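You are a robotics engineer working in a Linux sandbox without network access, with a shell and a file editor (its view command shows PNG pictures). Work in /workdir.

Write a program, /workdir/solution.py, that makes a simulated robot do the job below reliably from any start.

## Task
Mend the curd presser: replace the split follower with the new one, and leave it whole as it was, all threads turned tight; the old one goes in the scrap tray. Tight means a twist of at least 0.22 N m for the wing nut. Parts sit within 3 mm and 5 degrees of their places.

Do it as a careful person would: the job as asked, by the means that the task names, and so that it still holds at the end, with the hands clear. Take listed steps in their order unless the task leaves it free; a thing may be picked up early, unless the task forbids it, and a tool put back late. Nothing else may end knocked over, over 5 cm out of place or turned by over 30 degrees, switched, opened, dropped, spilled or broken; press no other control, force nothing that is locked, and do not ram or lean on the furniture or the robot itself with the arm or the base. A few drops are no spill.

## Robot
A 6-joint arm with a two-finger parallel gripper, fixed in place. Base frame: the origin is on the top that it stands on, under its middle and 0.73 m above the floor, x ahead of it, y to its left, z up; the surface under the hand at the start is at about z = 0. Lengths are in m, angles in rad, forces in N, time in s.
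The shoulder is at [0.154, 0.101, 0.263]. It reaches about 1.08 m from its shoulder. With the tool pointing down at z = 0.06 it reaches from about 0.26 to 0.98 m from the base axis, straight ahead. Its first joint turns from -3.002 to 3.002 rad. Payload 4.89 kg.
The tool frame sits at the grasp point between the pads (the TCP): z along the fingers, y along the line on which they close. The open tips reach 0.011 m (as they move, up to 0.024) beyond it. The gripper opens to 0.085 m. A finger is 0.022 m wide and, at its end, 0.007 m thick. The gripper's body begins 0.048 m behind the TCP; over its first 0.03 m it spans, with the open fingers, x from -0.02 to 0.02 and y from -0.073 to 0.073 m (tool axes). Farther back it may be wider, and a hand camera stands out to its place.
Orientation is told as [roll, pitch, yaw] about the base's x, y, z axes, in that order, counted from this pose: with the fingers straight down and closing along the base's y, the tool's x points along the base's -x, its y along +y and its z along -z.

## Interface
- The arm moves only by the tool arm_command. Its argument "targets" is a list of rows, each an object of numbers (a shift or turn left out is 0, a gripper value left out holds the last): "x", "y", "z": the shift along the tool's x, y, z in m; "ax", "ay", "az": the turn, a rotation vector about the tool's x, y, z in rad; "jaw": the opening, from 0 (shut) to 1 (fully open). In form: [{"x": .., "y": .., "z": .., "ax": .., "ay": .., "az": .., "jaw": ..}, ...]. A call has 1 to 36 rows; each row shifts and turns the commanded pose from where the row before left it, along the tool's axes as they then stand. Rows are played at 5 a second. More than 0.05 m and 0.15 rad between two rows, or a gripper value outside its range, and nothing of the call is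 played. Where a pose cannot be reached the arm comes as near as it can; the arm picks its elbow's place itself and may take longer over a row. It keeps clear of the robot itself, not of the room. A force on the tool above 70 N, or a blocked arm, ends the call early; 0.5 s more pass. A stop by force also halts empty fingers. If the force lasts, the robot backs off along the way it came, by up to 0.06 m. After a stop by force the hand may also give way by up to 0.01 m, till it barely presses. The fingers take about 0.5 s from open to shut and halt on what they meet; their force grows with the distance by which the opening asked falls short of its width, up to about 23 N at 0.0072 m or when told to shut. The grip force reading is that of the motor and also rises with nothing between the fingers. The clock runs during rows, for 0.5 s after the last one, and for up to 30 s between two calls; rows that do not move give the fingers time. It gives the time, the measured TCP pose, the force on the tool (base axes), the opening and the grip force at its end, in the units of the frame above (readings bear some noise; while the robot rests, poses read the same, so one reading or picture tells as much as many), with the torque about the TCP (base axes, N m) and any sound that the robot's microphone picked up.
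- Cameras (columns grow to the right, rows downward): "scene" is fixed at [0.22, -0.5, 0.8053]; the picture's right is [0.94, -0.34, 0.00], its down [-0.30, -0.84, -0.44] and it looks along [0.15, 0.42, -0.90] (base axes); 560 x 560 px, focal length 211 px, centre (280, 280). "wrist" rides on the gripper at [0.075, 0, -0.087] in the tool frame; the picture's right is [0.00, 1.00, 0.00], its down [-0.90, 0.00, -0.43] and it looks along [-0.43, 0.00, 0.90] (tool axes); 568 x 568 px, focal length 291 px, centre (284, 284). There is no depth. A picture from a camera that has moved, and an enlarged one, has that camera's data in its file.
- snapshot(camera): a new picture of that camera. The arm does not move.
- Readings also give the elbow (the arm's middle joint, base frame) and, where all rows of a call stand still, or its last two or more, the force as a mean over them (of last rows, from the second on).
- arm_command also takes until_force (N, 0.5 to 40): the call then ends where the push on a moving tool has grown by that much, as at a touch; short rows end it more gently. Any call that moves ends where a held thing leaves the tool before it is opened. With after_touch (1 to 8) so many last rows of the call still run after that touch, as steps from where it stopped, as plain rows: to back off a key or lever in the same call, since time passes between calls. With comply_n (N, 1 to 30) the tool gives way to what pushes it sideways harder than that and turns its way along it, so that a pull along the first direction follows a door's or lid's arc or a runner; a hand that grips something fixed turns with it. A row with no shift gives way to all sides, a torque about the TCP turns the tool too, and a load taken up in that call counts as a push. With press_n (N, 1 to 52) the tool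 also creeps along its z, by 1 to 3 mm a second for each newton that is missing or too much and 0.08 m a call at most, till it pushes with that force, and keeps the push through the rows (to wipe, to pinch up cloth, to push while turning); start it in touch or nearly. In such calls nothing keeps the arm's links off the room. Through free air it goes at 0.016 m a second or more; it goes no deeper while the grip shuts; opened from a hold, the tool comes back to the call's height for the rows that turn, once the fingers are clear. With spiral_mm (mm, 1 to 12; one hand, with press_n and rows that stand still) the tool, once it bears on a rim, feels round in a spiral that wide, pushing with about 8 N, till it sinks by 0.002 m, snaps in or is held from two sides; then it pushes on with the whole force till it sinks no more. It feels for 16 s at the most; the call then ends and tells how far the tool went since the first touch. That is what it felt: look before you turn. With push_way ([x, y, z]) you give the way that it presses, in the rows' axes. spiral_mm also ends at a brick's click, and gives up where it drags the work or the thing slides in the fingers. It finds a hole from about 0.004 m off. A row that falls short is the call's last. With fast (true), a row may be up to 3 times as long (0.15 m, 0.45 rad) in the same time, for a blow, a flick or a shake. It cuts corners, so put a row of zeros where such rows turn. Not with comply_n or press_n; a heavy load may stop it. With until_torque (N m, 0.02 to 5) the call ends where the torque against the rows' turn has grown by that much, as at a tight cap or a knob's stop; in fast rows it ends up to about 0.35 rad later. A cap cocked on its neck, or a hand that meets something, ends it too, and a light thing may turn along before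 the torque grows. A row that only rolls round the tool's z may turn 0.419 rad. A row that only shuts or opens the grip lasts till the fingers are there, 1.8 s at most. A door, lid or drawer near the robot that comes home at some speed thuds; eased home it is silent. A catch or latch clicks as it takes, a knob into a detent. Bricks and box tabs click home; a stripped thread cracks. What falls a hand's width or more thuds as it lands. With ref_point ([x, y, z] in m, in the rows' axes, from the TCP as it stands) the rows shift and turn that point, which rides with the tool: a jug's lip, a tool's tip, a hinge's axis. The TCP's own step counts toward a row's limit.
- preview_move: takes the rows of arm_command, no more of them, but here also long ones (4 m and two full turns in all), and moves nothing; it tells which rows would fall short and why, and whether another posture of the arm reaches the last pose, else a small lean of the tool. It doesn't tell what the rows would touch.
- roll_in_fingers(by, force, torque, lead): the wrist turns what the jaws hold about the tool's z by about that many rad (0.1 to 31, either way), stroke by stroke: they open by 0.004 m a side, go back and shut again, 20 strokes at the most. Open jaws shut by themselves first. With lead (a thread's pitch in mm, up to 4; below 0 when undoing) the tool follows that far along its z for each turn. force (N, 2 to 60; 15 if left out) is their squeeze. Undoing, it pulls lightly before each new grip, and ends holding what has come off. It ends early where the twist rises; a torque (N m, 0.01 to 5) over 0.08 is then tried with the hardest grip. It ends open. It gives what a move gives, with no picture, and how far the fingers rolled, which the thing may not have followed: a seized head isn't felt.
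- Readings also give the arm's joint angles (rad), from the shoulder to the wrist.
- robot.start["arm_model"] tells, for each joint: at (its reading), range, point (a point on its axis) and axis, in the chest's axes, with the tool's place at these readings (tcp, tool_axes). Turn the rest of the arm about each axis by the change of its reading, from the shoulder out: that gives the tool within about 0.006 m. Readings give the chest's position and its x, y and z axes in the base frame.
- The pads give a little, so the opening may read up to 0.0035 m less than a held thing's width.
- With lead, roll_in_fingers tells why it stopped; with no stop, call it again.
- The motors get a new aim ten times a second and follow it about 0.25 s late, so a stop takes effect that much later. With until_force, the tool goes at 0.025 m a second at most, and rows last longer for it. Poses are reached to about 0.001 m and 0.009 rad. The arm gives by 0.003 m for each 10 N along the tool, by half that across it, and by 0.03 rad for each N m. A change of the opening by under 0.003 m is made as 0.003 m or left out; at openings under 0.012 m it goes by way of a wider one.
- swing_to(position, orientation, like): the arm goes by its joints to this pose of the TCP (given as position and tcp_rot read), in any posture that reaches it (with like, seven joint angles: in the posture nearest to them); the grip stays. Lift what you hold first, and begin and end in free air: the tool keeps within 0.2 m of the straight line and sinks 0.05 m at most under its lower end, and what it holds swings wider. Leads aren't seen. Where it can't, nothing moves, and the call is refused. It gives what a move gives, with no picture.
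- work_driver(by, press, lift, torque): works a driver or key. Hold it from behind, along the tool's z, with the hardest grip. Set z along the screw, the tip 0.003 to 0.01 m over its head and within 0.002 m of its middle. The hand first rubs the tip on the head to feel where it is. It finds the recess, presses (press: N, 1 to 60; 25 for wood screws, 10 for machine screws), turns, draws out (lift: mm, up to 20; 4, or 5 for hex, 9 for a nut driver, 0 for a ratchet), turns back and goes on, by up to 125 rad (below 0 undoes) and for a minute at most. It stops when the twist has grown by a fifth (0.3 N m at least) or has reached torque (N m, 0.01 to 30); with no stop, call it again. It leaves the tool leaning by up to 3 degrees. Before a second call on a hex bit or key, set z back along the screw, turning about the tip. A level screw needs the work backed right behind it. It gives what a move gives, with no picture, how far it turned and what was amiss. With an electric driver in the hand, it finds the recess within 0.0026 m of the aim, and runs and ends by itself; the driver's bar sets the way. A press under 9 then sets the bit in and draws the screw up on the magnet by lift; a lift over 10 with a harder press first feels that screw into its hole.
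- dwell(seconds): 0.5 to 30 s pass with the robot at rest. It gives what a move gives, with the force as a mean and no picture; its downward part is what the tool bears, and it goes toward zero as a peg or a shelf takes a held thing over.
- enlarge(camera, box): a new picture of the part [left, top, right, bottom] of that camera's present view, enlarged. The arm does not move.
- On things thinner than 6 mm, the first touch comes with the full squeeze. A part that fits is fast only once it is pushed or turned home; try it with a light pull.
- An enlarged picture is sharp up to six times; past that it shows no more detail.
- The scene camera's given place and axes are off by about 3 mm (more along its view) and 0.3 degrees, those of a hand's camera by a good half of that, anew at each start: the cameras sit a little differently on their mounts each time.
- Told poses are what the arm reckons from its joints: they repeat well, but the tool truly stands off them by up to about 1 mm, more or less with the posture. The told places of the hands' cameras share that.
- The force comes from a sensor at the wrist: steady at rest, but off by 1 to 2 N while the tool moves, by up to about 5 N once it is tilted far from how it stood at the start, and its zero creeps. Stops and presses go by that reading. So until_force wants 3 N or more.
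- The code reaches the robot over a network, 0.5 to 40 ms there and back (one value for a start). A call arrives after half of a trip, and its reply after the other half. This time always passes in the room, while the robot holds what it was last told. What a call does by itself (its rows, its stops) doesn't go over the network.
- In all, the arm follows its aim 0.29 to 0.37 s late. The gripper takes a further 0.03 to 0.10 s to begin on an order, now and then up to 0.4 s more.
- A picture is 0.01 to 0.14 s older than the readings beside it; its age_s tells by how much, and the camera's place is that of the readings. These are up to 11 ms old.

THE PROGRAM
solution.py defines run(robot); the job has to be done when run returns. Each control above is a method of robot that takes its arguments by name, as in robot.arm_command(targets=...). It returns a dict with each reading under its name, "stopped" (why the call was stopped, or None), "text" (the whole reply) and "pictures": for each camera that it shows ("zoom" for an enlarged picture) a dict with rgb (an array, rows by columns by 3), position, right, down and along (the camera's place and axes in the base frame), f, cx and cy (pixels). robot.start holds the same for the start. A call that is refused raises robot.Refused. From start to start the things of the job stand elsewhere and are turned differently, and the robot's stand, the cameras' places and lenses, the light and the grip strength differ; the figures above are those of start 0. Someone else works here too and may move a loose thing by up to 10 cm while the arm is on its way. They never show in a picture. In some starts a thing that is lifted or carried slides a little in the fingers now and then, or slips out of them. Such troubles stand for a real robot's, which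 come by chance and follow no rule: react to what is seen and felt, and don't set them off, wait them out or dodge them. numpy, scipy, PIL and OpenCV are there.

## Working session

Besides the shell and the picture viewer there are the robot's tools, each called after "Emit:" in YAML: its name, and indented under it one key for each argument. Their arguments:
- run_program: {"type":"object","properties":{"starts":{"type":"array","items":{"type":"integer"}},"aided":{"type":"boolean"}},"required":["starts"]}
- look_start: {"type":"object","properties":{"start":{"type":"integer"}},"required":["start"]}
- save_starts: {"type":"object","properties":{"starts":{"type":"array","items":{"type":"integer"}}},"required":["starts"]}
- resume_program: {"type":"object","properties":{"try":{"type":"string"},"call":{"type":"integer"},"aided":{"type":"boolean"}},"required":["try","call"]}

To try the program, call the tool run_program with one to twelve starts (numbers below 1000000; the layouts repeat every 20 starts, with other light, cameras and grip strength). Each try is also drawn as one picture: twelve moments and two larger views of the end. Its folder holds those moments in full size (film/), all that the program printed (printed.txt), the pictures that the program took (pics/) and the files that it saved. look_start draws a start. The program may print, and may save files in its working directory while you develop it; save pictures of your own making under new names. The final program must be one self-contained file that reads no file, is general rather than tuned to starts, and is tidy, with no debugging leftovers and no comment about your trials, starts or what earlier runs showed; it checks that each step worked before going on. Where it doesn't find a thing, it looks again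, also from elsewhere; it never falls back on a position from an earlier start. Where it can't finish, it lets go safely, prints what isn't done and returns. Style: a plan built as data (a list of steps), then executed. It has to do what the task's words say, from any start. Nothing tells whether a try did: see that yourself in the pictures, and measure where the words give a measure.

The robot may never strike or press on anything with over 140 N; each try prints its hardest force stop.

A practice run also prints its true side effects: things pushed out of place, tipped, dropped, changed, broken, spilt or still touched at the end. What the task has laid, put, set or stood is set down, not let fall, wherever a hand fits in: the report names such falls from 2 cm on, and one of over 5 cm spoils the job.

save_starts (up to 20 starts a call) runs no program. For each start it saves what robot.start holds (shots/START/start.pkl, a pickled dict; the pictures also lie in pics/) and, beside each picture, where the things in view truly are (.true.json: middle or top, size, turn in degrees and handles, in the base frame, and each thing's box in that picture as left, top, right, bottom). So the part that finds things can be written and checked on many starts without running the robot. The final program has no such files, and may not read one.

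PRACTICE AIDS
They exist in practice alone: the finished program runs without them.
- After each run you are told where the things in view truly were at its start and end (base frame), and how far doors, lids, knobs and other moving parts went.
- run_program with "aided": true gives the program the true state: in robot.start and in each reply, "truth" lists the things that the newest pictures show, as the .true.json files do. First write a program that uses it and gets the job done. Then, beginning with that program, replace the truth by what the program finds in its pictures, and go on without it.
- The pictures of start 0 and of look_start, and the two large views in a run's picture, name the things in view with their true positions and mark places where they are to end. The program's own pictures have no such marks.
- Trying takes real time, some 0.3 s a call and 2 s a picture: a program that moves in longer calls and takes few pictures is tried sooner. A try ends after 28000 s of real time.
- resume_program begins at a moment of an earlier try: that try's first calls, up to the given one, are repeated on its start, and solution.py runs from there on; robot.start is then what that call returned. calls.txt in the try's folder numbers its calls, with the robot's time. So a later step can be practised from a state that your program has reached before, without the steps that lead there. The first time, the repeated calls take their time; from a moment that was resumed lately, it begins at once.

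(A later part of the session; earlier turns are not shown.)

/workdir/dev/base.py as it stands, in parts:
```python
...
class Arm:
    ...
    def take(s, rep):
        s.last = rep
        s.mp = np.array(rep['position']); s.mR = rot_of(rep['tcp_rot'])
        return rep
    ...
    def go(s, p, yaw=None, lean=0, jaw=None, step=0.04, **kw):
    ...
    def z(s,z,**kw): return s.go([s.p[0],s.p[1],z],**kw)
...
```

View /tmp/m.png

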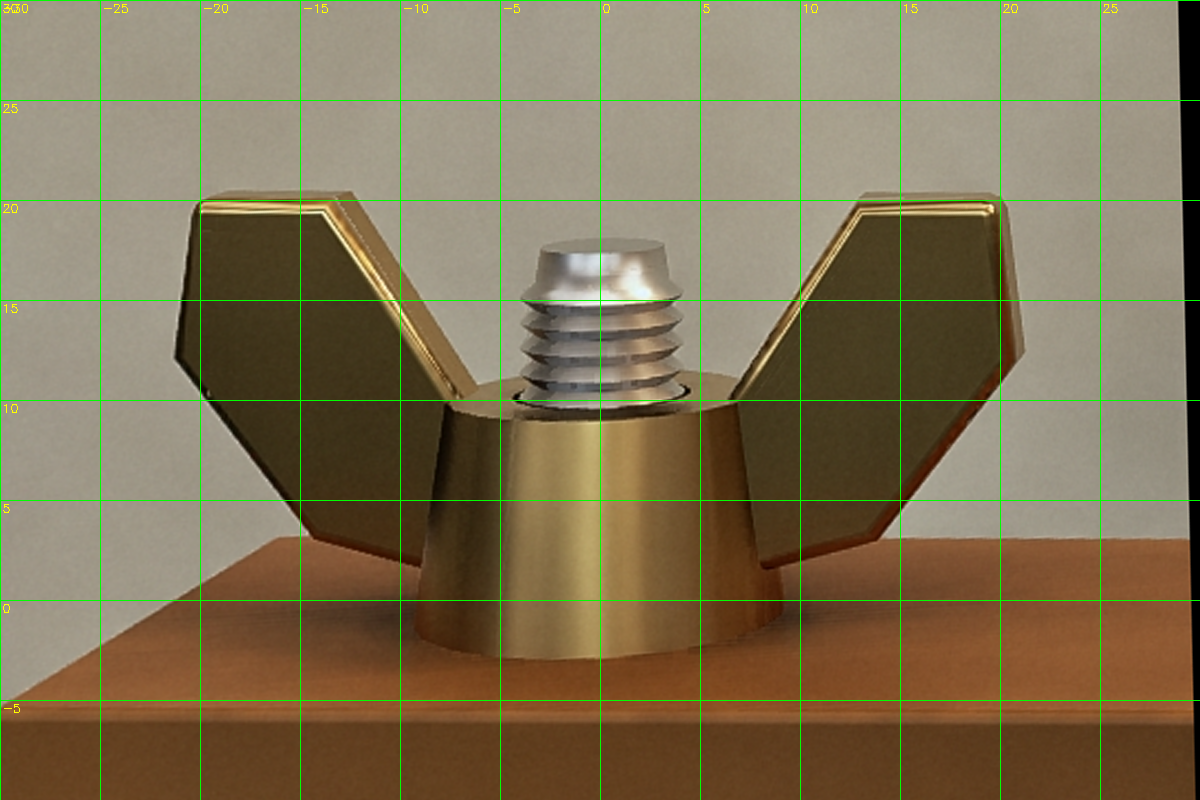

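```bash
cd /workdir; cat > dev/p1_vision.py <<'EOF'
"""Mend the curd presser: swap its split follower for the new one and close it up again.

Things are found by fitting their known shapes to the edges in the pictures. All poses are
4 x 4 matrices in the base frame, unless a name says otherwise; lengths are in metres.
"""
import math

import cv2
import numpy as np
from scipy.ndimage import distance_transform_edt
from scipy.optimize import least_squares
from scipy.spatial import ConvexHull
from scipy.spatial.transform import Rotation

PI = math.pi
MM = 0.001
UP = np.array([0.0, 0.0, 1.0])


class Trouble(Exception):
    """A step did not work out and cannot be put right."""


# ------------------------------------------------------------------------------------ poses

def shift(x=0.0, y=0.0, z=0.0):
    pose = np.eye(4)
    pose[:3, 3] = x, y, z
    return pose


def turn(x=0.0, y=0.0, z=0.0):
    pose = np.eye(4)
    pose[:3, :3] = Rotation.from_rotvec([x, y, z]).as_matrix()
    return pose


def nudge(six):
    """The small motion given by three shifts and a rotation vector."""
    return shift(*six[:3]) @ turn(*six[3:])


def apply(pose, points):
    return np.asarray(points) @ pose[:3, :3].T + pose[:3, 3]


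def inverse(pose):
    return np.linalg.inv(pose)


def heading(pose):
    return math.atan2(pose[1, 0], pose[0, 0])


def tilt(pose):
    return math.acos(min(1.0, max(-1.0, pose[2, 2])))


def wrap(angle, period=2 * PI):
    return (angle + period / 2) % period - period / 2


def apart(one, other):
    """The level distance between two poses."""
    return float(np.linalg.norm(one[:2, 3] - other[:2, 3]))


# ----------------------------------------------------------------------------------- shapes

class Shape:
    """Convex solids, and points along their edges: place, direction and the two face normals."""

    def __init__(self, solids=(), edges=(), rounded=()):
        self.solids = list(solids)
        self.edges = np.array(edges, float).reshape(-1, 4, 3)
        self.rounded = np.array(rounded, bool)
        self.planes = [np.unique(ConvexHull(s).equations.round(7), axis=0) for s in self.solids]

    def __add__(self, other):
        return Shape(self.solids + other.solids, np.concatenate([self.edges, other.edges]),
                     np.concatenate([self.rounded, other.rounded]))

    def at(self, pose):
        edges = self.edges @ pose[:3, :3].T
        edges[:, 0] += pose[:3, 3]
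        return Shape([apply(pose, s) for s in self.solids], edges, self.rounded)

    def corners(self):
        return np.concatenate(self.solids)

    def hides(self, eye, points):
        """Which of the points lie in a solid or behind one, seen from the eye."""
        hidden = np.zeros(len(points), bool)
        for planes in self.planes:
            start = planes[:, :3] @ eye + planes[:, 3] + 0.2 * MM
            end = points @ planes[:, :3].T + planes[:, 3] + 0.2 * MM
            cut = start / np.where(np.abs(start - end) < 1e-12, 1e-12, start - end)
            enter = np.where(start > 0, cut, 0.0).max(axis=1)
            leave = np.where(end > 0, cut, 1.0).min(axis=1)
            hidden |= (enter < leave) & ~((start > 0) & (end > 0)).any(axis=1)
        return hidden

    def visible(self, eye):
        """The points and directions of the edges that show from the eye."""
        facing = np.einsum("ijk,ik->ij", self.edges[:, 2:], eye - self.edges[:, 0]) > 0
        edges = self.edges[np.where(self.rounded, facing.sum(axis=1) == 1, facing.any(axis=1))]
        edges = edges[~self.hides(eye, edges[:, 0])]
        return edges[:, 0], edges[:, 1]


def prism(foot, top, spacing):
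    """The solid between two matching polygons, with edge points about `spacing` apart."""
    foot, top = np.array(foot, float), np.array(top, float)
    middle = (foot.mean(axis=0) + top.mean(axis=0)) / 2

    def normal(a, b, c):
        n = np.cross(b - a, c - a)
        return n / np.linalg.norm(n) * np.sign(n @ (a - middle))

    sides = [normal(foot[i - 1], foot[i], top[i]) for i in range(len(foot))]
    edges, rounded = [], []
    for i, side in enumerate(sides):
        for a, b, face in ((foot[i - 1], foot[i], normal(*foot[:3])),
                           (top[i - 1], top[i], normal(*top[:3])),
                           (foot[i - 1], top[i - 1], sides[i - 1])):
            length = np.linalg.norm(b - a)
            count = max(1, round(length / spacing))
            for part in (np.arange(count) + 0.5) / count:
                edges.append([a + part * (b - a), (b - a) / length, side, face])
                rounded.append(side @ face > 0.95)
    return Shape([np.concatenate([foot, top])], edges, rounded)


def block(length, width, low, high, spacing=1.0, flare=0.0):
    signs = ((-1, -1), (1, -1), (1, 1), (-1, 1))
    return prism([(i * (length / 2 - flare), j * (width / 2 - flare), low) for i, j in signs],
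                 [(i * length / 2, j * width / 2, high) for i, j in signs], spacing)


def circle(radius, z, count):
    angles = np.arange(count) * 2 * PI / count
    return np.stack([radius * np.cos(angles), radius * np.sin(angles), np.full(count, z)], axis=1)


def drum(foot_radius, top_radius, low, high, spacing, count=48):
    return prism(circle(foot_radius, low, count), circle(top_radius, high, count), spacing)


def rim(radius, z, count, facing=1):
    """The round edge of a hole in a level face."""
    edges = [[p, np.cross(UP, p) / radius, facing * UP, facing * UP]
             for p in circle(radius, z, count)]
    return Shape([], edges, [False] * count)


def both_ends(shape):
    return shape + shape.at(turn(z=PI))


STUD_X = 0.085           # the studs stand this far from the presser's middle
STUD_TOP = 0.1745
BOARD_TOP = 0.020
MOULD_TOP = 0.099
CURD_TOP = 0.072
BAR_FOOT = 0.138
NUT_SEAT = 0.156
THREAD = 0.0075          # how far a nut travels between its seat and the thread's start
PITCH = 0.00125
TRAY_FLOOR = 0.004

WING_OUTLINE = ((6, 9), (13, 21), (20, 21), (21, 13), (14, 4), (6, 2))
WING = prism([(x * MM, -2 * MM, z * MM) for x, z in WING_OUTLINE],
             [(x * MM, 2 * MM, z * MM) for x, z in WING_OUTLINE], 1.5 * MM)
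NUT = (drum(0.009, 0.0075, 0, 0.011, 1.5 * MM, 36) + both_ends(WING)
       + rim(0.0044, 0.011, 24) + rim(0.0044, 0, 24, -1))
BAR = block(0.216, 0.036, 0, 0.018, 4 * MM) + both_ends(
    (rim(0.0053, 0.018, 20) + rim(0.0053, 0, 20, -1)).at(shift(STUD_X)))
FOLLOWER = drum(0.050, 0.050, 0, 0.010, 5 * MM, 64) + drum(0.018, 0.018, 0.010, 0.066, 5 * MM)
TRAY = block(0.170, 0.150, 0, 0.030, 8 * MM, flare=0.004)
STUD = drum(0.004, 0.004, BOARD_TOP, STUD_TOP - 0.003, 8 * MM, 20) + drum(
    0.0033, 0.0031, STUD_TOP - 0.003, STUD_TOP, 3 * MM, 20)
FRAME = (block(0.230, 0.150, 0, BOARD_TOP, 5 * MM) + both_ends(STUD.at(shift(STUD_X)))
         + drum(0.055, 0.055, 0.024, MOULD_TOP, 6 * MM, 64) + rim(0.052, MOULD_TOP, 64))
PRESSER = FRAME + BAR.at(shift(z=BAR_FOOT)) + both_ends(NUT.at(shift(STUD_X, 0, NUT_SEAT)))

FULL_GAP = 0.085


def tip_reach(gap):
    """How far the fingertips reach beyond the TCP at this opening."""
    return math.sqrt(0.057 ** 2 - (gap / 2 - 0.0052) ** 2) - 0.033


def gripper(gap):
    """Blocks, in the tool frame, that cover what the gripper hides from its camera."""
    tip = tip_reach(gap)
    finger = block(0.025, 0.017, tip - 0.045, tip + MM).at(shift(y=gap / 2 + 0.0075))
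    link = block(0.040, 0.060, -0.090, tip - 0.036).at(shift(y=gap / 2 + 0.026))
    return both_ends(finger + link) + block(0.046, 0.150, -0.150, -0.046)


# --------------------------------------------------------------------------------- pictures

class View:
    """A picture with its camera; `mount` corrects the camera's told pose."""

    def __init__(self, picture, tool=None, gap=FULL_GAP, mount=np.eye(4)):
        self.rgb = np.asarray(picture["rgb"], np.float32)[..., :3]
        self.focal = picture["f"]
        self.centre = np.array([picture["cx"], picture["cy"]]) - 0.5
        axes = np.column_stack([picture["right"], picture["down"], picture["along"]])
        self.told = shift(*picture["position"])
        self.told[:3, :3] = Rotation.from_matrix(axes).as_matrix()
        self.camera = self.told @ mount
        self.tool = tool
        self.screen = Shape() if tool is None else gripper(gap).at(tool)
        self.tone = np.log(cv2.GaussianBlur(self.rgb, (0, 0), 0.8) + 25.0)

    @property
    def eye(self):
        return self.camera[:3, 3]

    def project(self, points, camera=None):
        camera = self.camera if camera is None else camera
        local = (np.asarray(points) - camera[:3, 3]) @ camera[:3, :3]
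        return self.centre + self.focal * local[..., :2] / np.maximum(local[..., 2:], 1e-3)

    def ground(self, pixel, z):
        """Where the ray through a pixel meets the height z; None if it does not."""
        ray = self.camera[:3, :3] @ np.append((np.asarray(pixel) - self.centre) / self.focal, 1)
        return self.eye + ray * (z - self.eye[2]) / ray[2] if ray[2] < -0.05 else None

    def scale(self, point):
        """Pixels for each metre at this point."""
        return self.focal / max(0.02, (point - self.eye) @ self.camera[:3, 2])

    def shows(self, points, margin=3):
        pixels = self.project(points)
        inside = (pixels > margin) & (pixels < np.array(self.rgb.shape[1::-1]) - 1 - margin)
        return inside.all(axis=1) & ~self.screen.hides(self.eye, points)


def sample(image, pixels):
    pixels = pixels.astype(np.float32)
    return cv2.remap(image, pixels[..., 0], pixels[..., 1], cv2.INTER_LINEAR,
                     borderMode=cv2.BORDER_REPLICATE)


def match_edges(view, shape, pose, reach):
    """Looks across each visible edge, up to `reach` metres, for the picture's own edge.

    Gives the edge points (in the shape's frame), their normals in the picture, the pixels
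    found and a weight, which is 0 where there was no edge to be seen.
    """
    points, directions = shape.visible(apply(inverse(pose), view.eye))
    shown = view.shows(apply(pose, points))
    points, directions = points[shown], directions[shown]
    if not len(points):
        return points, np.zeros((0, 2)), np.zeros((0, 2)), np.zeros(0)
    pixels = view.project(apply(pose, points))
    along = view.project(apply(pose, points + 1e-4 * directions)) - pixels
    along /= np.linalg.norm(along, axis=1, keepdims=True) + 1e-12
    across = along[:, ::-1] * [1, -1]
    span = int(np.clip(reach * view.scale(pose[:3, 3]), 3, 60))
    steps = np.arange(-span - 2, span + 3)
    lines = pixels[:, None] + steps[:, None] * across[:, None]
    profile = sum(sample(view.tone, lines + k * along[:, None]) for k in (-1.5, 0, 1.5)) / 3
    slope = np.linalg.norm(profile[:, 2:] - profile[:, :-2], axis=2) / 2
    inner = slope[:, 1:-1]
    peaks = (inner >= slope[:, :-2]) & (inner > slope[:, 2:])
    nearness = np.exp(-1.5 * (steps[2:-2] / span) ** 2)
    best = np.argmax(peaks * np.sqrt(inner) * nearness, axis=1)
    rows = np.arange(len(best))
    left, peak, right = (slope[rows, best + k] for k in range(3))
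    offset = best - span + np.clip(0.5 * (left - right) / (left - 2 * peak + right - 1e-9), -1, 1)
    weight = np.clip((peak - 0.02) / 0.06, 0, 1) * peaks[rows, best]
    return points, across, pixels + offset[:, None] * across, weight


def adjust(views, shape, model, spread, reaches):
    """Fits the numbers of `model(numbers, view) -> (pose, camera)` to the views' edges.

    `spread` tells how far each number may be expected from 0; `reaches` narrows the search.
    """
    spread = np.array(spread, float)
    scaled = np.zeros(len(spread))
    for reach in reaches:
        matches = []
        for view in views:
            pose, view.camera = model(scaled * spread, view)
            slack = max(0.5, 0.2 * reach * view.scale(pose[:3, 3]))
            matches.append((view, slack) + match_edges(view, shape, pose, reach))

        def misfit(guess):
            terms = [guess]
            for view, slack, points, across, found, weight in matches:
                pose, camera = model(guess * spread, view)
                miss = ((view.project(apply(pose, points), camera) - found) * across).sum(axis=1)
                terms.append(np.sign(miss) * np.sqrt(weight * np.log1p((miss / slack) ** 2)))
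            return np.concatenate(terms)

        scaled = least_squares(misfit, scaled, method="lm", max_nfev=12 * len(spread)).x
    return scaled * spread


def support(view, shape, pose):
    """The share of the shape's visible edge points that lie on an edge of the picture."""
    points, across, found, weight = match_edges(view, shape, pose, 0)
    if len(points) < 25:
        return 0.0
    miss = np.abs(((view.project(apply(pose, points)) - found) * across).sum(axis=1))
    slack = max(1.2, 0.25 * MM * view.scale(pose[:3, 3]))
    return float(np.mean(np.minimum(1, 2 * weight) * (miss < slack)))


def fit(view, shape, pose, spread, reaches, axes=np.eye(4)):
    """Refines a pose; `spread` holds its three shifts and three turns along `axes`."""
    pivot = axes.copy()
    pivot[:3, 3] = apply(pose, shape.corners().mean(axis=0))
    rest = inverse(pivot) @ pose

    def model(six, seen):
        return pivot @ nudge(six) @ rest, seen.camera

    return model(adjust([view], shape, model, spread, reaches), view)[0]


def calibrate(views, presser):
    """Fits the presser's pose and the hand camera's mount to views from several sides."""
    def model(numbers, view):
        return (presser @ shift(*numbers[:2]) @ turn(z=numbers[2]), view.told @ nudge(numbers[3:]))

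    numbers = adjust(views, PRESSER, model, [0.01, 0.01, 0.05] + [0.002] * 3 + [0.004] * 3,
                     (6 * MM, 4 * MM, 3 * MM, 2 * MM, 1.5 * MM, MM))
    return model(numbers, views[0])[0], nudge(numbers[3:])
EOF
cat > dev/tools.py <<'EOF'
import pickle, json, glob, sys, time, numpy as np, cv2, math
from scipy.spatial.transform import Rotation
np.set_printoptions(precision=2,suppress=True,linewidth=200)
import importlib.util, types
def load(*parts):
    m=types.ModuleType('sol')
    src='\n'.join(open(f'/workdir/dev/{p}.py').read() for p in parts)
    exec(compile(src,'sol','exec'),m.__dict__); return m
def toolpose(pos,rot):
    T=np.eye(4); T[:3,:3]=Rotation.from_euler('xyz',rot).as_matrix()@np.diag([-1.,1,-1]); T[:3,3]=pos; return T
def draw(S,view,items,zoom=1,text=''):
    im=cv2.resize(view.rgb.clip(0,255).astype('u1'),None,fx=zoom,fy=zoom,interpolation=cv2.INTER_CUBIC)
    for shape,pose in items:
        pts,across,found,w=S.match_edges(view,shape,pose,0)
        if not len(pts): continue
        px=view.project(S.apply(pose,pts)); miss=np.abs(((px-found)*across).sum(1))
        sl=max(1.2,0.25e-3*view.scale(pose[:3,3]))
        for p,m,ww in zip(px,miss,w):
            cv2.circle(im,tuple(int(round(x*16)) for x in (p+0.5)*zoom-0.5),16,(0,255,0) if m<sl and ww>0.2 else (255,0,255),-1,cv2.LINE_AA,4)
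    cv2.putText(im,text,(4,16),0,0.5,(255,255,0),1)
    return im
def sheet(ims,out='/tmp/m.png',cols=3,size=None):
    size=size or ims[0].shape[0]; rows=(len(ims)+cols-1)//cols
    W=np.zeros((rows*size,cols*size,3),'u1')
    for k,im in enumerate(ims): W[k//cols*size:(k//cols+1)*size,k%cols*size:(k%cols+1)*size]=cv2.resize(im,(size,size),interpolation=cv2.INTER_AREA)
    cv2.imwrite(out,W[...,::-1])
def truepose(S,t):
    return S.shift(t['centre'][0],t['centre'][1],t['foot_top_z'][0])@S.turn(z=math.radians(t['yaw']))
def readpic(path):
    d=json.load(open(path[:-4]+'.json')); d['rgb']=cv2.imread(path)[...,::-1].copy(); return d
def tool_of(pic):
    # tool pose from the told wrist camera
    C=np.eye(4); C[:3,:3]=Rotation.from_matrix(np.column_stack([pic['right'],pic['down'],pic['along']])).as_matrix(); C[:3,3]=pic['position']
    M=np.eye(4); a=0.4444; M[:3,:3]=np.column_stack([[0,1,0],[-math.cos(a),0,-math.sin(a)],[-math.sin(a),0,math.cos(a)]]); M[:3,3]=[0.075,0,-0.087]
    return C@np.linalg.inv(M)
EOF
cat > dev/t_cal.py <<'EOF'
from tools import *
S=load('p1_vision')
ims=[]
for st in [5,0,2,6,13,17]:
    L=pickle.load(open(f'/workdir/runs/009_start{st}/views.pkl','rb'))
    T={t['name']:t for t in L[0]['truth']}
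    P=truepose(S,T['cross bar']); P[2,3]=0
    V=[S.View(e['pic'],toolpose(e['pos'],e['rot']),e['gap']) for e in L if e['tag']=='cal']
    t0=time.time(); Q,M=S.calibrate(V,P@S.shift(0.003,-0.002)@S.turn(z=0.01))
    print(st,'presser err',(Q-P)[:3,3]*1e3,np.degrees(S.heading(Q)-S.heading(P)).round(2),'mount',M[:3,3]*1e3,np.degrees(Rotation.from_matrix(M[:3,:3]).as_rotvec()),[round(S.support(v,S.PRESSER,Q),2) for v in V],round(time.time()-t0,1))
    if st==5:
        print(np.linalg.inv(V[0].tool)@V[0].told*1000)
        ims+=[draw(S,v,[(S.PRESSER,Q)],3)[200:1100,400:1300] for v in V[:2]]
    for e in L:
        if e['tag'] in('nutA','nutB'):
            v=S.View(e['pic'],toolpose(e['pos'],e['rot']),e['gap'],M)
            N0=Q@S.shift(0.085*(1 if e['tag']=='nutB' else -1),0,0.156)
            sh=S.NUT+S.STUD.at(S.shift(z=-0.156))
            N=S.fit(v,sh,N0,[.002,.002,.002,1e-5,1e-5,.05],[.0015,.001,.0005,.0004])
            print('    ',e['tag'],(N-N0)[:3,3]*1e3,round(S.support(v,sh,N),2))
            if st==5 and e['tag']=='nutA': ims.append(draw(S,v,[(sh,N)],2))
        if e['tag']=='follower' and e['pic']['f']>300 and st==5:
            v=S.View(e['pic'],toolpose(e['pos'],e['rot']),e['gap'],M); F=truepose(S,T['new follower'])
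            ims.append(draw(S,v,[(S.FOLLOWER,F)],2))
sheet(ims,cols=2,size=800)
EOF
cd dev; python3 t_cal.py
```

```text
5 presser err [-0.86 -0.84  0.  ] -0.11 mount [-0.14 -0.72 -2.55] [-0.5   0.23  0.14] [0.55, 0.61, 0.57, 0.67] 0.8
[[   0.79 -902.32 -431.06   75.  ]
 [1000.      0.26    1.3     0.82]
 [  -1.06 -431.06  902.32  -87.  ]
 [   0.      0.      0.   1000.  ]]
     nutA [ 2.71 -3.12 -7.3 ] 0.42
     nutB [-0.45  3.16  2.18] 0.83
0 presser err [-0.11 -0.79  0.  ] -0.1 mount [-0.37  0.87  1.21] [-0.13  0.04  0.09] [0.85, 0.81, 0.78, 0.83] 0.6
     nutA [ 0.21 -0.5  -1.18] 0.71
     nutB [-0.12 -0.28 -0.65] 0.78
2 presser err [-0.6  -0.68  0.  ] 0.11 mount [-0.02 -0.94 -0.73] [-0.1  -0.1  -0.09] [0.5, 0.3, 0.32, 0.66] 0.8
     nutA [-0.04 -1.09 -2.07] 0.2
     nutB [-0.9   0.52  0.73] 0.22
6 presser err [ 1.69 -0.56  0.  ] 0.15 mount [ 0.61  3.21 -1.29] [ 0.57 -0.37 -0.14] [0.43, 0.35, 0.7, 0.57] 1.0
     nutA [ 0.37 -0.19 -0.36] 0.28
     nutB [-0.82 -0.13  1.95] 0.22
13 presser err [-0.39  0.17  0.  ] -0.18 mount [-1.16  0.23 -3.9 ] [-0.1   0.1   0.12] [0.84, 0.85, 0.84, 0.83] 0.6
     nutA [-0.31  0.15 -0.63] 0.76
     nutB [ 0.03  0.03 -0.37] 0.83
17 presser err [-0.96  1.03  0.  ] 0.22 mount [2.07 0.06 3.07] [-0.05 -0.13 -0.08] [0.9, 0.94, 0.0, 0.85] 0.3
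     nutA [0. 0. 0.] 0.0
     nutB [-0.42 -0.84 -0.59] 0.75
```

View /tmp/m.png

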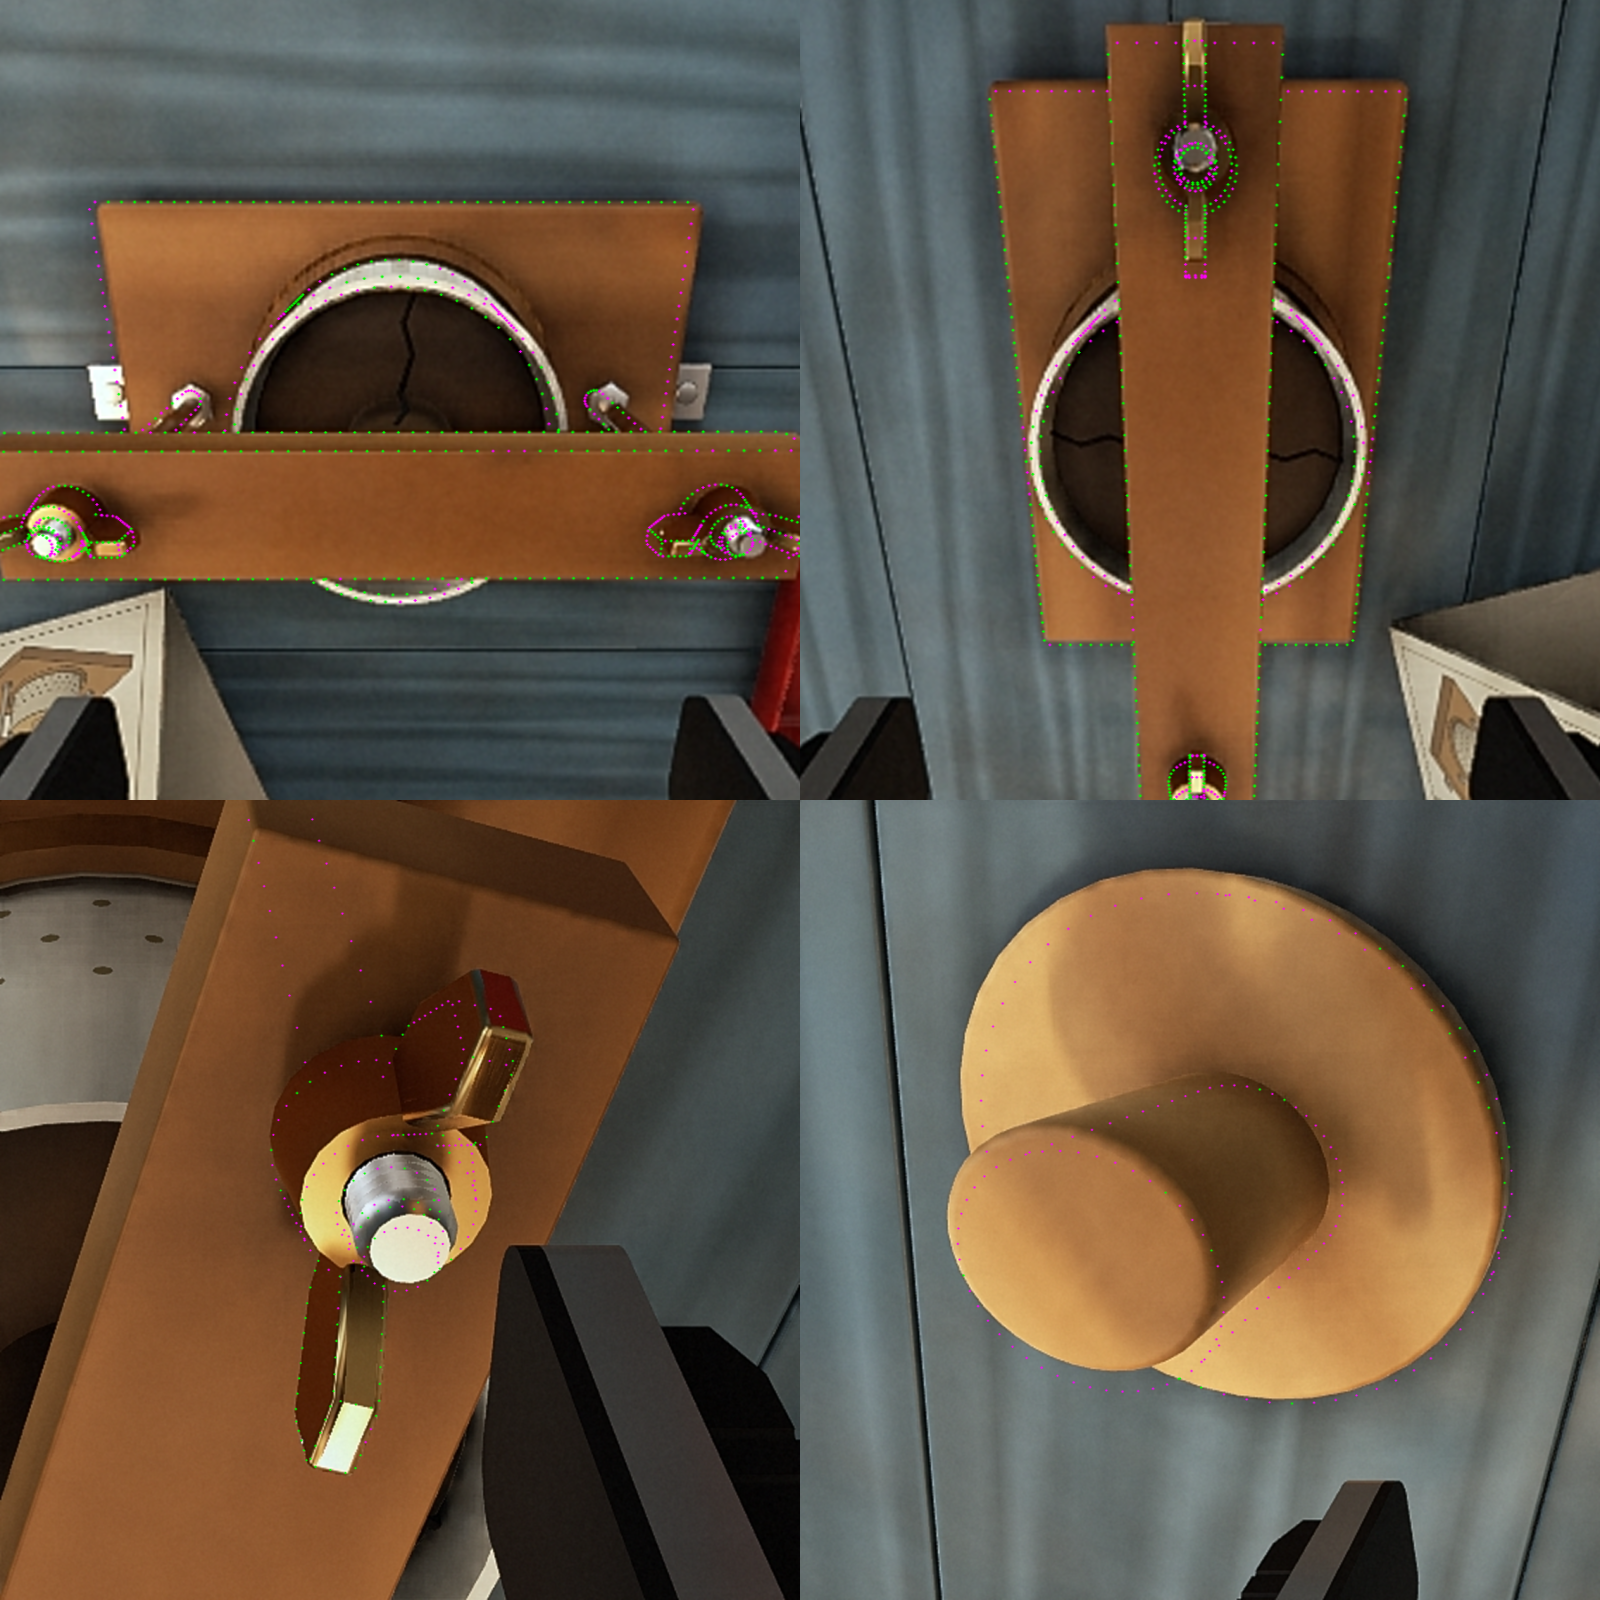

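```bash
cd /workdir/dev; python3 - <<'EOF'
import re
s=open('p1_vision.py').read()
old=s[s.index('def adjust('):s.index('def support(')]
new='''def adjust(views, shape, model, spread, reaches):
    """Fits the numbers of `model(numbers, view) -> (pose, camera)` to the views' edges.

    `spread` tells how far each number may be expected from 0; `reaches` narrows the search.
    """
    spread = np.array(spread, float)
    unit = np.eye(len(spread))
    scaled = np.zeros(len(spread))
    for reach in np.repeat(reaches, 2):
        misses, slopes, weights, slacks = [], [], [], []
        for view in views:
            pose, view.camera = model(scaled * spread, view)
            points, across, found, weight = match_edges(view, shape, pose, reach)
            tried = [model((scaled + step) * spread, view) for step in (0, *(0.01 * unit))]
            miss = np.array([((view.project(apply(there, points), camera) - found) * across).sum(1)
                             for there, camera in tried])
            misses.append(miss[0])
            slopes.append((miss[1:] - miss[0]).T / 0.01)
            weights.append(weight)
            slacks.append(np.full(len(weight), max(0.6, 0.4 * reach * view.scale(pose[:3, 3]))))
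        miss, slope, weight, slack = map(np.concatenate, (misses, slopes, weights, slacks))
        step = np.zeros(len(spread))
        for _ in range(6):
            trust = weight / (slack ** 2 + (miss + slope @ step) ** 2)
            step = -np.linalg.solve(slope.T * trust @ slope + unit, slope.T * trust @ miss + scaled)
        scaled += step
    return scaled * spread


'''
s=s.replace(old,new).replace('from scipy.optimize import least_squares\n','')
open('p1_vision.py','w').write(s)
EOF
cat > t_cal2.py <<'EOF'
from tools import *
S=load('p1_vision')
for st in [5,0,2,6,13,17]:
    L=pickle.load(open(f'/workdir/runs/009_start{st}/views.pkl','rb'))
    T={t['name']:t for t in L[0]['truth']}
    P=truepose(S,T['cross bar']); P[2,3]=0
    for e in L:
        if e['tag'] not in('cal','high'): continue
        v=S.View(e['pic'],toolpose(e['pos'],e['rot']),e['gap'])
        def model(n,view): return P, view.told@S.nudge(n)
        n=S.adjust([v],S.PRESSER,model,[.003]*3+[.005]*3,[.008,.006,.004,.003,.002,.001,.001])
        v.camera=v.told@S.nudge(n)
        d=np.linalg.inv(v.tool)@tool_of(e['pic'])
        print(st,e['tag'],np.array(e['pos'])*1e3,e['rot'],'cam',n[:3]*1e3,np.degrees(n[3:]),round(S.support(v,S.PRESSER,P),2),'told-tool',d[:3,3]*1e3)
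EOF
python3 t_cal2.py
```

```text
5 high [ 300.3 -520.   399.4] [0.0, 0.0, -0.002] cam [0.31 1.38 0.42] [-0.11 -0.15 -0.08] 0.8 told-tool [-0.02  1.06 -0.01]
5 cal [ 300.3 -520.   259.5] [0.002, 0.0, -0.002] cam [-0.13  1.06  0.81] [-0.1  -0.14 -0.09] 0.87 told-tool [-0.11  0.98 -0.09]
5 cal [ 300.2 -520.   259.1] [-0.004, 0.0, -1.571] cam [1.07 1.   1.08] [-0.36  0.13 -0.01] 0.88 told-tool [ 1.22 -0.09  0.09]
5 cal [ 300.3 -519.9  259.1] [0.0, 0.0, 3.14] cam [ 1.08 -0.64  0.1 ] [-0.17  0.29  0.1 ] 0.89 told-tool [-0.06 -1.09 -0.17]
5 cal [ 299.2 -520.   259.6] [-0.007, 0.002, 1.843] cam [-0.56 -0.57  0.12] [0.06 0.21 0.03] 0.89 told-tool [-1.23 -0.2  -0.3 ]
0 high [ 299.6 -419.5  399.8] [-0.002, -0.004, 0.0] cam [0.29 1.43 2.48] [ 0.06  0.07 -0.04] 0.76 told-tool [ 0.56 -0.26 -0.1 ]
0 cal [ 299.5 -418.8  259.8] [-0.002, -0.004, 0.0] cam [0.28 1.35 1.29] [-0.02  0.07 -0.03] 0.85 told-tool [ 0.6  -0.27 -0.54]
0 cal [ 299.4 -419.9  259.8] [0.0, 0.003, -1.569] cam [ 0.68 -0.34  1.01] [-0.22 -0.13 -0.02] 0.84 told-tool [-0.17 -0.71  0.06]
0 cal [ 299.4 -419.7  259.8] [-0.003, 0.002, -3.138] cam [-1.51 -1.05  0.74] [-0.65  0.11  0.02] 0.81 told-tool [-0.31  0.18  0.08]
0 cal [ 298.3 -419.5  259.6] [-0.002, -0.002, 1.887] cam [-1.59  0.74  2.56] [-0.19  0.28  0.13] 0.8 told-tool [ 0.1   0.52 -0.16]
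2 high [ 199.7 -569.6  399.8] [0.0, 0.0, 0.0] cam [-0.25 -3.   -1.64] [-0.48 -0.33 -0.16] 0.65 told-tool [-0.61  0.35 -0.4 ]
2 cal [ 199.7 -570.   260.5] [0.0, 0.0, 0.0] cam [-0.9  -0.84 -2.19] [-0.28 -0.3  -0.11] 0.74 told-tool [-0.65  0.19 -0.03]
2 cal [ 199.7 -570.   260.3] [-0.002, 0.0, -1.569] cam [-1.39  0.85 -0.86] [-0.18 -0.28  0.07] 0.66 told-tool [ 0.37  0.82 -0.24]
2 cal [ 199.7 -570.   260. ] [-0.003, -0.002, -3.138] cam [-0.83 -0.22 -2.47] [-0.68 -0.13  0.08] 0.72 told-tool [ 0.79 -0.24  0.19]
2 cal [ 198.5 -569.7  259.5] [0.002, 0.0, 1.663] cam [-0.95 -0.39 -0.83] [-0.18 -0.01  0.  ] 0.67 told-tool [-0.13 -0.84 -0.33]
6 high [570.1 200.  400.2] [0.0, 0.0, 1.569] cam [-0.39 -0.32  1.17] [ 0.05 -0.27 -0.02] 0.78 told-tool [-0.88 -0.25  0.  ]
6 cal [570.  200.2 260.3] [0.0, 0.002, 1.569] cam [-0.42 -0.69  1.25] [ 0.03 -0.3   0.02] 0.84 told-tool [-0.69 -0.05 -0.11]
6 cal [570.4 200.4 260. ] [-0.002, 0.002, -0.004] cam [-1.71 -0.3   1.81] [-0.02 -0.06  0.11] 0.87 told-tool [-0.11  0.55  0.06]
6 cal [570.3 200.4 259.7] [-0.004, 0.0, -1.569] cam [-1.01  0.23  1.75] [ 0.   -0.08  0.13] 0.87 told-tool [ 0.64  0.22 -0.15]
6 cal [570.5 198.4 260. ] [-0.003, 0.0, -2.936] cam [-0.6   0.2   1.83] [ 0.2  -0.12  0.08] 0.82 told-tool [ 0.29 -0.62 -0.04]
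13 high [ 250.2 -569.6  399.1] [0.0, 0.0, 0.0] cam [-1.55  0.66 -3.18] [ 0.03  0.22 -0.03] 0.78 told-tool [ 0.54  0.51 -0.64]
13 cal [ 250.3 -569.8  259.7] [0.0, 0.0, 0.0] cam [-1.66  0.98 -3.71] [0.02 0.18 0.01] 0.84 told-tool [ 0.76  0.13 -0.42]
13 cal [ 250.4 -569.7  259.5] [-0.002, 0.0, -1.569] cam [-0.68  1.02 -3.3 ] [ 0.07  0.13 -0.06] 0.87 told-tool [ 0.27 -0.75 -0.29]
13 cal [ 250.5 -569.7  260.4] [-0.003, -0.002, -3.136] cam [-0.43 -0.64 -4.7 ] [-0.28  0.01 -0.1 ] 0.87 told-tool [-0.7  -0.19  0.3 ]
13 cal [ 248.4 -570.2  259.9] [-0.004, -0.002, 1.744] cam [-2.   -0.58 -4.01] [-0.22  0.21 -0.01] 0.83 told-tool [-0.44  0.5   0.02]
17 high [-203.7 -747.6  400.2] [0.0, 0.0, 0.0] cam [2.8  3.56 7.71] [ 0.07 -0.21 -0.07] 0.94 told-tool [-0.73 -0.16  0.06]
17 cal [-203.6 -747.3  398.2] [0.0, 0.0, 0.0] cam [2.19 3.17 7.73] [ 0.03 -0.15 -0.08] 0.92 told-tool [-0.73 -0.16 -0.04]
17 cal [-203.6 -747.6  398.7] [-0.002, 0.0, -1.571] cam [ 3.98 -0.03  2.35] [-0.12 -0.3  -0.02] 0.95 told-tool [-0.09  0.79 -0.28]
17 cal [-203.6 -747.6  398.7] [-0.004, -0.002, -3.14] cam [0. 0. 0.] [0. 0. 0.] 0.0 told-tool [ 0.66  0.19 -0.31]
17 cal [-203.7 -747.5  398.5] [-0.004, -0.002, 1.569] cam [-2.38  0.72 -0.6 ] [-0.12  0.33  0.24] 0.88 told-tool [ 0.18 -0.67 -0.1 ]
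```

```bash
cd /workdir; cat dev/base.py > solution.py; cat >> solution.py <<'EOF'
def run(robot):
    a=Arm(robot)
    T={t['name']:t for t in robot.start['truth']}
    c=np.array(T['cross bar']['centre'])*[1,1,0]
    print(robot.start['joint angles'],robot.start['elbow'],robot.start['arm_model']['range'])
    s('z',a.z(0.40))
    d=a.R.T@(c+[0,0,0.4]-a.p)
    print(robot.preview_move(targets=[dict(x=float(d[0]),y=float(d[1]),z=float(d[2]))])['text'])
    rep=a.go(c+[0,0,0.40],0); sh('go',rep); print(rep['joint angles'],rep['elbow'])
    try:
        rep=a.take(robot.swing_to(position=[float(x) for x in c+[0,0,0.4]],orientation=[0,0,0])); sh('swing',rep); print(rep['joint angles'])
    except robot.Refused as e: print('refused',e)
EOF
```

```text
(no output)
```

Emit:
run_program:
  starts: [17,9,15]
  aided: true

```text
start 17: the program ran to its end; ended at 4 s after 4 calls; force stops 0; side effects: none; picture: runs/010_start17/film.png
truly, at the start (base frame, m): curd mould middle [0.2, -0.57, 0.062], turned -90.0 degrees; new follower middle [0.152, -0.817, 0.033], turned -51.0 degrees; cross bar middle [0.2, -0.57, 0.147], turned -90.0 degrees; wing nut middle [0.2, -0.485, 0.166], turned -90.0 degrees; wing nut middle [0.2, -0.655, 0.166], turned -90.0 degrees; split follower middle [0.2, -0.57, 0.105], turned -90.0 degrees; scrap top [0.305, -0.3, 0.004], turned -90.0 degrees
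truly, at the end (base frame, m): curd mould middle [0.2, -0.57, 0.062], turned -90.0 degrees; new follower middle [0.152, -0.817, 0.033], turned -51.0 degrees; cross bar middle [0.2, -0.57, 0.147], turned -90.0 degrees; wing nut middle [0.2, -0.485, 0.166], turned -90.0 degrees; wing nut middle [0.2, -0.655, 0.166], turned -90.0 degrees; split follower middle [0.2, -0.57, 0.105], turned -90.0 degrees; scrap top [0.305, -0.3, 0.004], turned -90.0 degrees
[-2.08, 0.857, 0.0, 0.311, 1.169, 1.571, -2.08] [-0.091, -0.2839, 0.541] [[-2.96706, 2.96706], [-1.65806, 1.95477], [0.0, 0.0], [0.03491, 2.86234], [-1.15192, 4.76475], [-2.96706, 2.96706], [-3.05433, 3.05433]]
z t1.1 p -204.7 -748.1 400.5 r 0 0 0 F[0.0, -0.2, 0.4] T[0.03, 0.0, 0.01] g85.1/0.1   
would fall short: row 1 (row 1: the arm would meet the robot's body; short by 0.441 m and 0.0 rad; another posture of the arm reaches the last pose)
go t2.0 p -203.6 -747.6 400.1 r 0 0 0 F[0.2, -0.4, 0.0] T[0.06, 0.03, 0.0] g85.1/0.1  out of reach, approached as far as the arm can: row 1 (row 1: the arm would meet the robot's body; short by 0.035 m and 0.0 rad) 
[-2.079, 0.771, 0.0, 0.609, 1.381, 1.571, -2.079] [-0.078, -0.262, 0.5677]
swing t3.8 p 200.4 -569.4 399.4 r -4 1 0 F[-0.2, -0.2, 0.0] T[0.04, -0.04, -0.02] g85.1/0.2   
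[-1.559, 0.19, 0.0, 1.48, 1.674, 1.573, -1.559]

start 9: the program ran to its end; ended at 4 s after 4 calls; force stops 0; side effects: none; picture: runs/010_start9/film.png
truly, at the start (base frame, m): curd mould middle [0.25, -0.52, 0.062], turned -90.0 degrees; new follower middle [0.167, -0.843, 0.033], turned 116.0 degrees; cross bar middle [0.25, -0.52, 0.147], turned -90.0 degrees; wing nut middle [0.25, -0.435, 0.166], turned -90.0 degrees; wing nut middle [0.25, -0.605, 0.166], turned -90.0 degrees; split follower middle [0.25, -0.52, 0.105], turned -90.0 degrees; scrap top [0.355, -0.25, 0.004], turned -90.0 degrees
truly, at the end (base frame, m): curd mould middle [0.25, -0.52, 0.062], turned -90.0 degrees; new follower middle [0.167, -0.843, 0.033], turned 116.0 degrees; cross bar middle [0.25, -0.52, 0.147], turned -90.0 degrees; wing nut middle [0.25, -0.435, 0.166], turned -90.0 degrees; wing nut middle [0.25, -0.605, 0.166], turned -90.0 degrees; split follower middle [0.25, -0.52, 0.105], turned -90.0 degrees; scrap top [0.355, -0.25, 0.004], turned -90.0 degrees
[-2.07, 0.754, 0.0, 0.733, 1.489, 1.571, -2.07] [-0.074, -0.2589, 0.5729] [[-2.96706, 2.96706], [-1.65806, 1.95477], [0.0, 0.0], [0.03491, 2.86234], [-1.15192, 4.76475], [-2.96706, 2.96706], [-3.05433, 3.05433]]
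z t0.9 p -197.1 -749.7 399.8 r -2 0 -2 F[-0.4, 0.0, -0.2] T[0.0, -0.06, 0.01] g85.0/0.1   
would fall short: row 1 (row 1: the arm would meet the robot's body; short by 0.493 m and 0.0 rad; another posture of the arm reaches the last pose)
go t1.7 p -188.7 -746.3 399.7 r -2 0 -2 F[-0.1, 0.2, -0.3] T[-0.05, -0.04, 0.01] g85.0/0.1  out of reach, approached as far as the arm can: row 1 (row 1: the arm would meet the robot's body; short by 0.029 m and 0.0 rad) 
[-2.063, 0.747, 0.0, 0.654, 1.401, 1.571, -2.063] [-0.07, -0.2581, 0.5748]
swing t4.5 p 249.8 -521.2 400.1 r 0 0 -2 F[0.2, 0.1, 0.4] T[-0.01, 0.01, 0.0] g85.0/0.1   
[-1.466, 0.113, 0.0, 1.567, 1.681, 1.571, -1.464]

start 15: the program ran to its end; ended at 5 s after 4 calls; force stops 0; side effects: none; picture: runs/010_start15/film.png
truly, at the start (base frame, m): curd mould middle [0.2, -0.57, 0.062], turned -90.0 degrees; new follower middle [0.117, -0.785, 0.033], turned 59.0 degrees; cross bar middle [0.2, -0.57, 0.147], turned -90.0 degrees; wing nut middle [0.2, -0.485, 0.166], turned -90.0 degrees; wing nut middle [0.2, -0.655, 0.166], turned -90.0 degrees; split follower middle [0.2, -0.57, 0.105], turned -90.0 degrees; scrap top [0.305, -0.3, 0.004], turned -90.0 degrees
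truly, at the end (base frame, m): curd mould middle [0.2, -0.57, 0.062], turned -90.0 degrees; new follower middle [0.117, -0.785, 0.033], turned 59.0 degrees; cross bar middle [0.2, -0.57, 0.147], turned -90.0 degrees; wing nut middle [0.2, -0.485, 0.166], turned -90.0 degrees; wing nut middle [0.2, -0.655, 0.166], turned -90.0 degrees; split follower middle [0.2, -0.57, 0.105], turned -90.0 degrees; scrap top [0.305, -0.3, 0.004], turned -90.0 degrees
[-1.997, 0.737, 0.0, 0.838, 1.576, 1.571, -1.997] [-0.0519, -0.2631, 0.578] [[-2.96706, 2.96706], [-1.65806, 1.95477], [0.0, 0.0], [0.03491, 2.86234], [-1.15192, 4.76475], [-2.96706, 2.96706], [-3.05433, 3.05433]]
z t1.1 p -139.4 -763.6 399.8 r -2 0 -2 F[0.2, 0.1, -0.7] T[-0.01, 0.03, -0.01] g85.3/0.1   
every row is in reach
go t3.7 p 200.8 -569.5 399.6 r -3 3 -2 F[-0.2, -0.4, -0.1] T[0.05, -0.04, 0.0] g85.3/0.1   
[-1.557, 0.19, 0.0, 1.48, 1.672, 1.574, -1.557] [0.0679, -0.0799, 0.68]
swing t4.6 p 200.3 -569.8 399.5 r 0 0 -2 F[-0.6, -0.8, -0.1] T[0.1, -0.07, -0.01] g85.3/0.1   
[-1.56, 0.192, 0.0, 1.478, 1.67, 1.571, -1.559]
```

```bash
cd /workdir/dev; cat > t_off.py <<'EOF'
from tools import *
for st in [5,0,2,6,13]:
    L=pickle.load(open(f'/workdir/runs/009_start{st}/views.pkl','rb'))
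    D=[];Rr=[]
    for e in L:
        A=toolpose(e['pos'],e['rot']); B=tool_of(e['pic'])
        D.append((B-A)[:3,3]*1e3); Rr.append(Rotation.from_matrix(A[:3,:3].T@B[:3,:3]).as_rotvec()*1e3)
    D=np.array(D); Rr=np.array(Rr)
    print(st,'offset',D.mean(0),'sd',D.std(0),'max',np.abs(D-D.mean(0)).max(0),'rot',Rr.mean(0),Rr.std(0))
    if st in (5,0): print(D.T)
M=[]
for s in range(20):
    d=pickle.load(open(f'/workdir/shots/{s}/start.pkl','rb'))
    A=toolpose(d['position'],d['tcp_rot']); B=tool_of(d['pictures']['wrist']); M.append(np.r_[(B-A)[:3,3]*1e3,Rotation.from_matrix(A[:3,:3].T@B[:3,:3]).as_rotvec()*1e3])
print(np.array(M).mean(0),np.array(M).std(0))
EOF
python3 t_off.py
```

```text
5 offset [-0.17  1.04  0.06] sd [0.18 0.16 0.16] max [0.29 0.29 0.3 ] rot [-0.82  0.33  0.16] [1.5  2.02 0.9 ]
[[ 0.02  0.11 -0.09 -0.06 -0.14 -0.36 -0.34 -0.14 -0.12  0.   -0.46 -0.46]
 [ 1.06  0.98  1.22  1.09  1.23  1.19  0.95  1.16  1.15  1.    0.76  0.76]
 [ 0.01  0.1  -0.09  0.17  0.3   0.18  0.02  0.1  -0.08  0.36 -0.16 -0.16]]
0 offset [-0.49 -0.21  0.01] sd [0.13 0.09 0.22] max [0.21 0.2  0.53] rot [-0.47  0.18  0.25] [1.2  1.33 0.47]
[[-0.56 -0.61 -0.71 -0.31 -0.47 -0.48 -0.62 -0.31 -0.5  -0.39]
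 [-0.26 -0.27 -0.18 -0.18 -0.25 -0.17 -0.41 -0.16 -0.16 -0.06]
 [ 0.1   0.54 -0.06 -0.08  0.16  0.05 -0.14 -0.2  -0.3   0.06]]
2 offset [0.74 0.26 0.12] sd [0.09 0.16 0.18] max [0.12 0.3  0.31] rot [-0.8  -0.21 -0.61] [1.39 1.22 0.49]
6 offset [0.23 0.8  0.04] sd [0.11 0.16 0.1 ] max [0.22 0.27 0.21] rot [-0.06  0.48 -0.38] [1.11 1.32 0.43]
13 offset [-0.72  0.29  0.24] sd [0.11 0.13 0.25] max [0.18 0.22 0.54] rot [-0.43 -1.18  0.93] [1.46 1.87 0.38]
[-0.12  0.14  0.12  0.03 -0.56 -0.14] [0.56 0.58 0.18 1.19 1.27 1.03]
```

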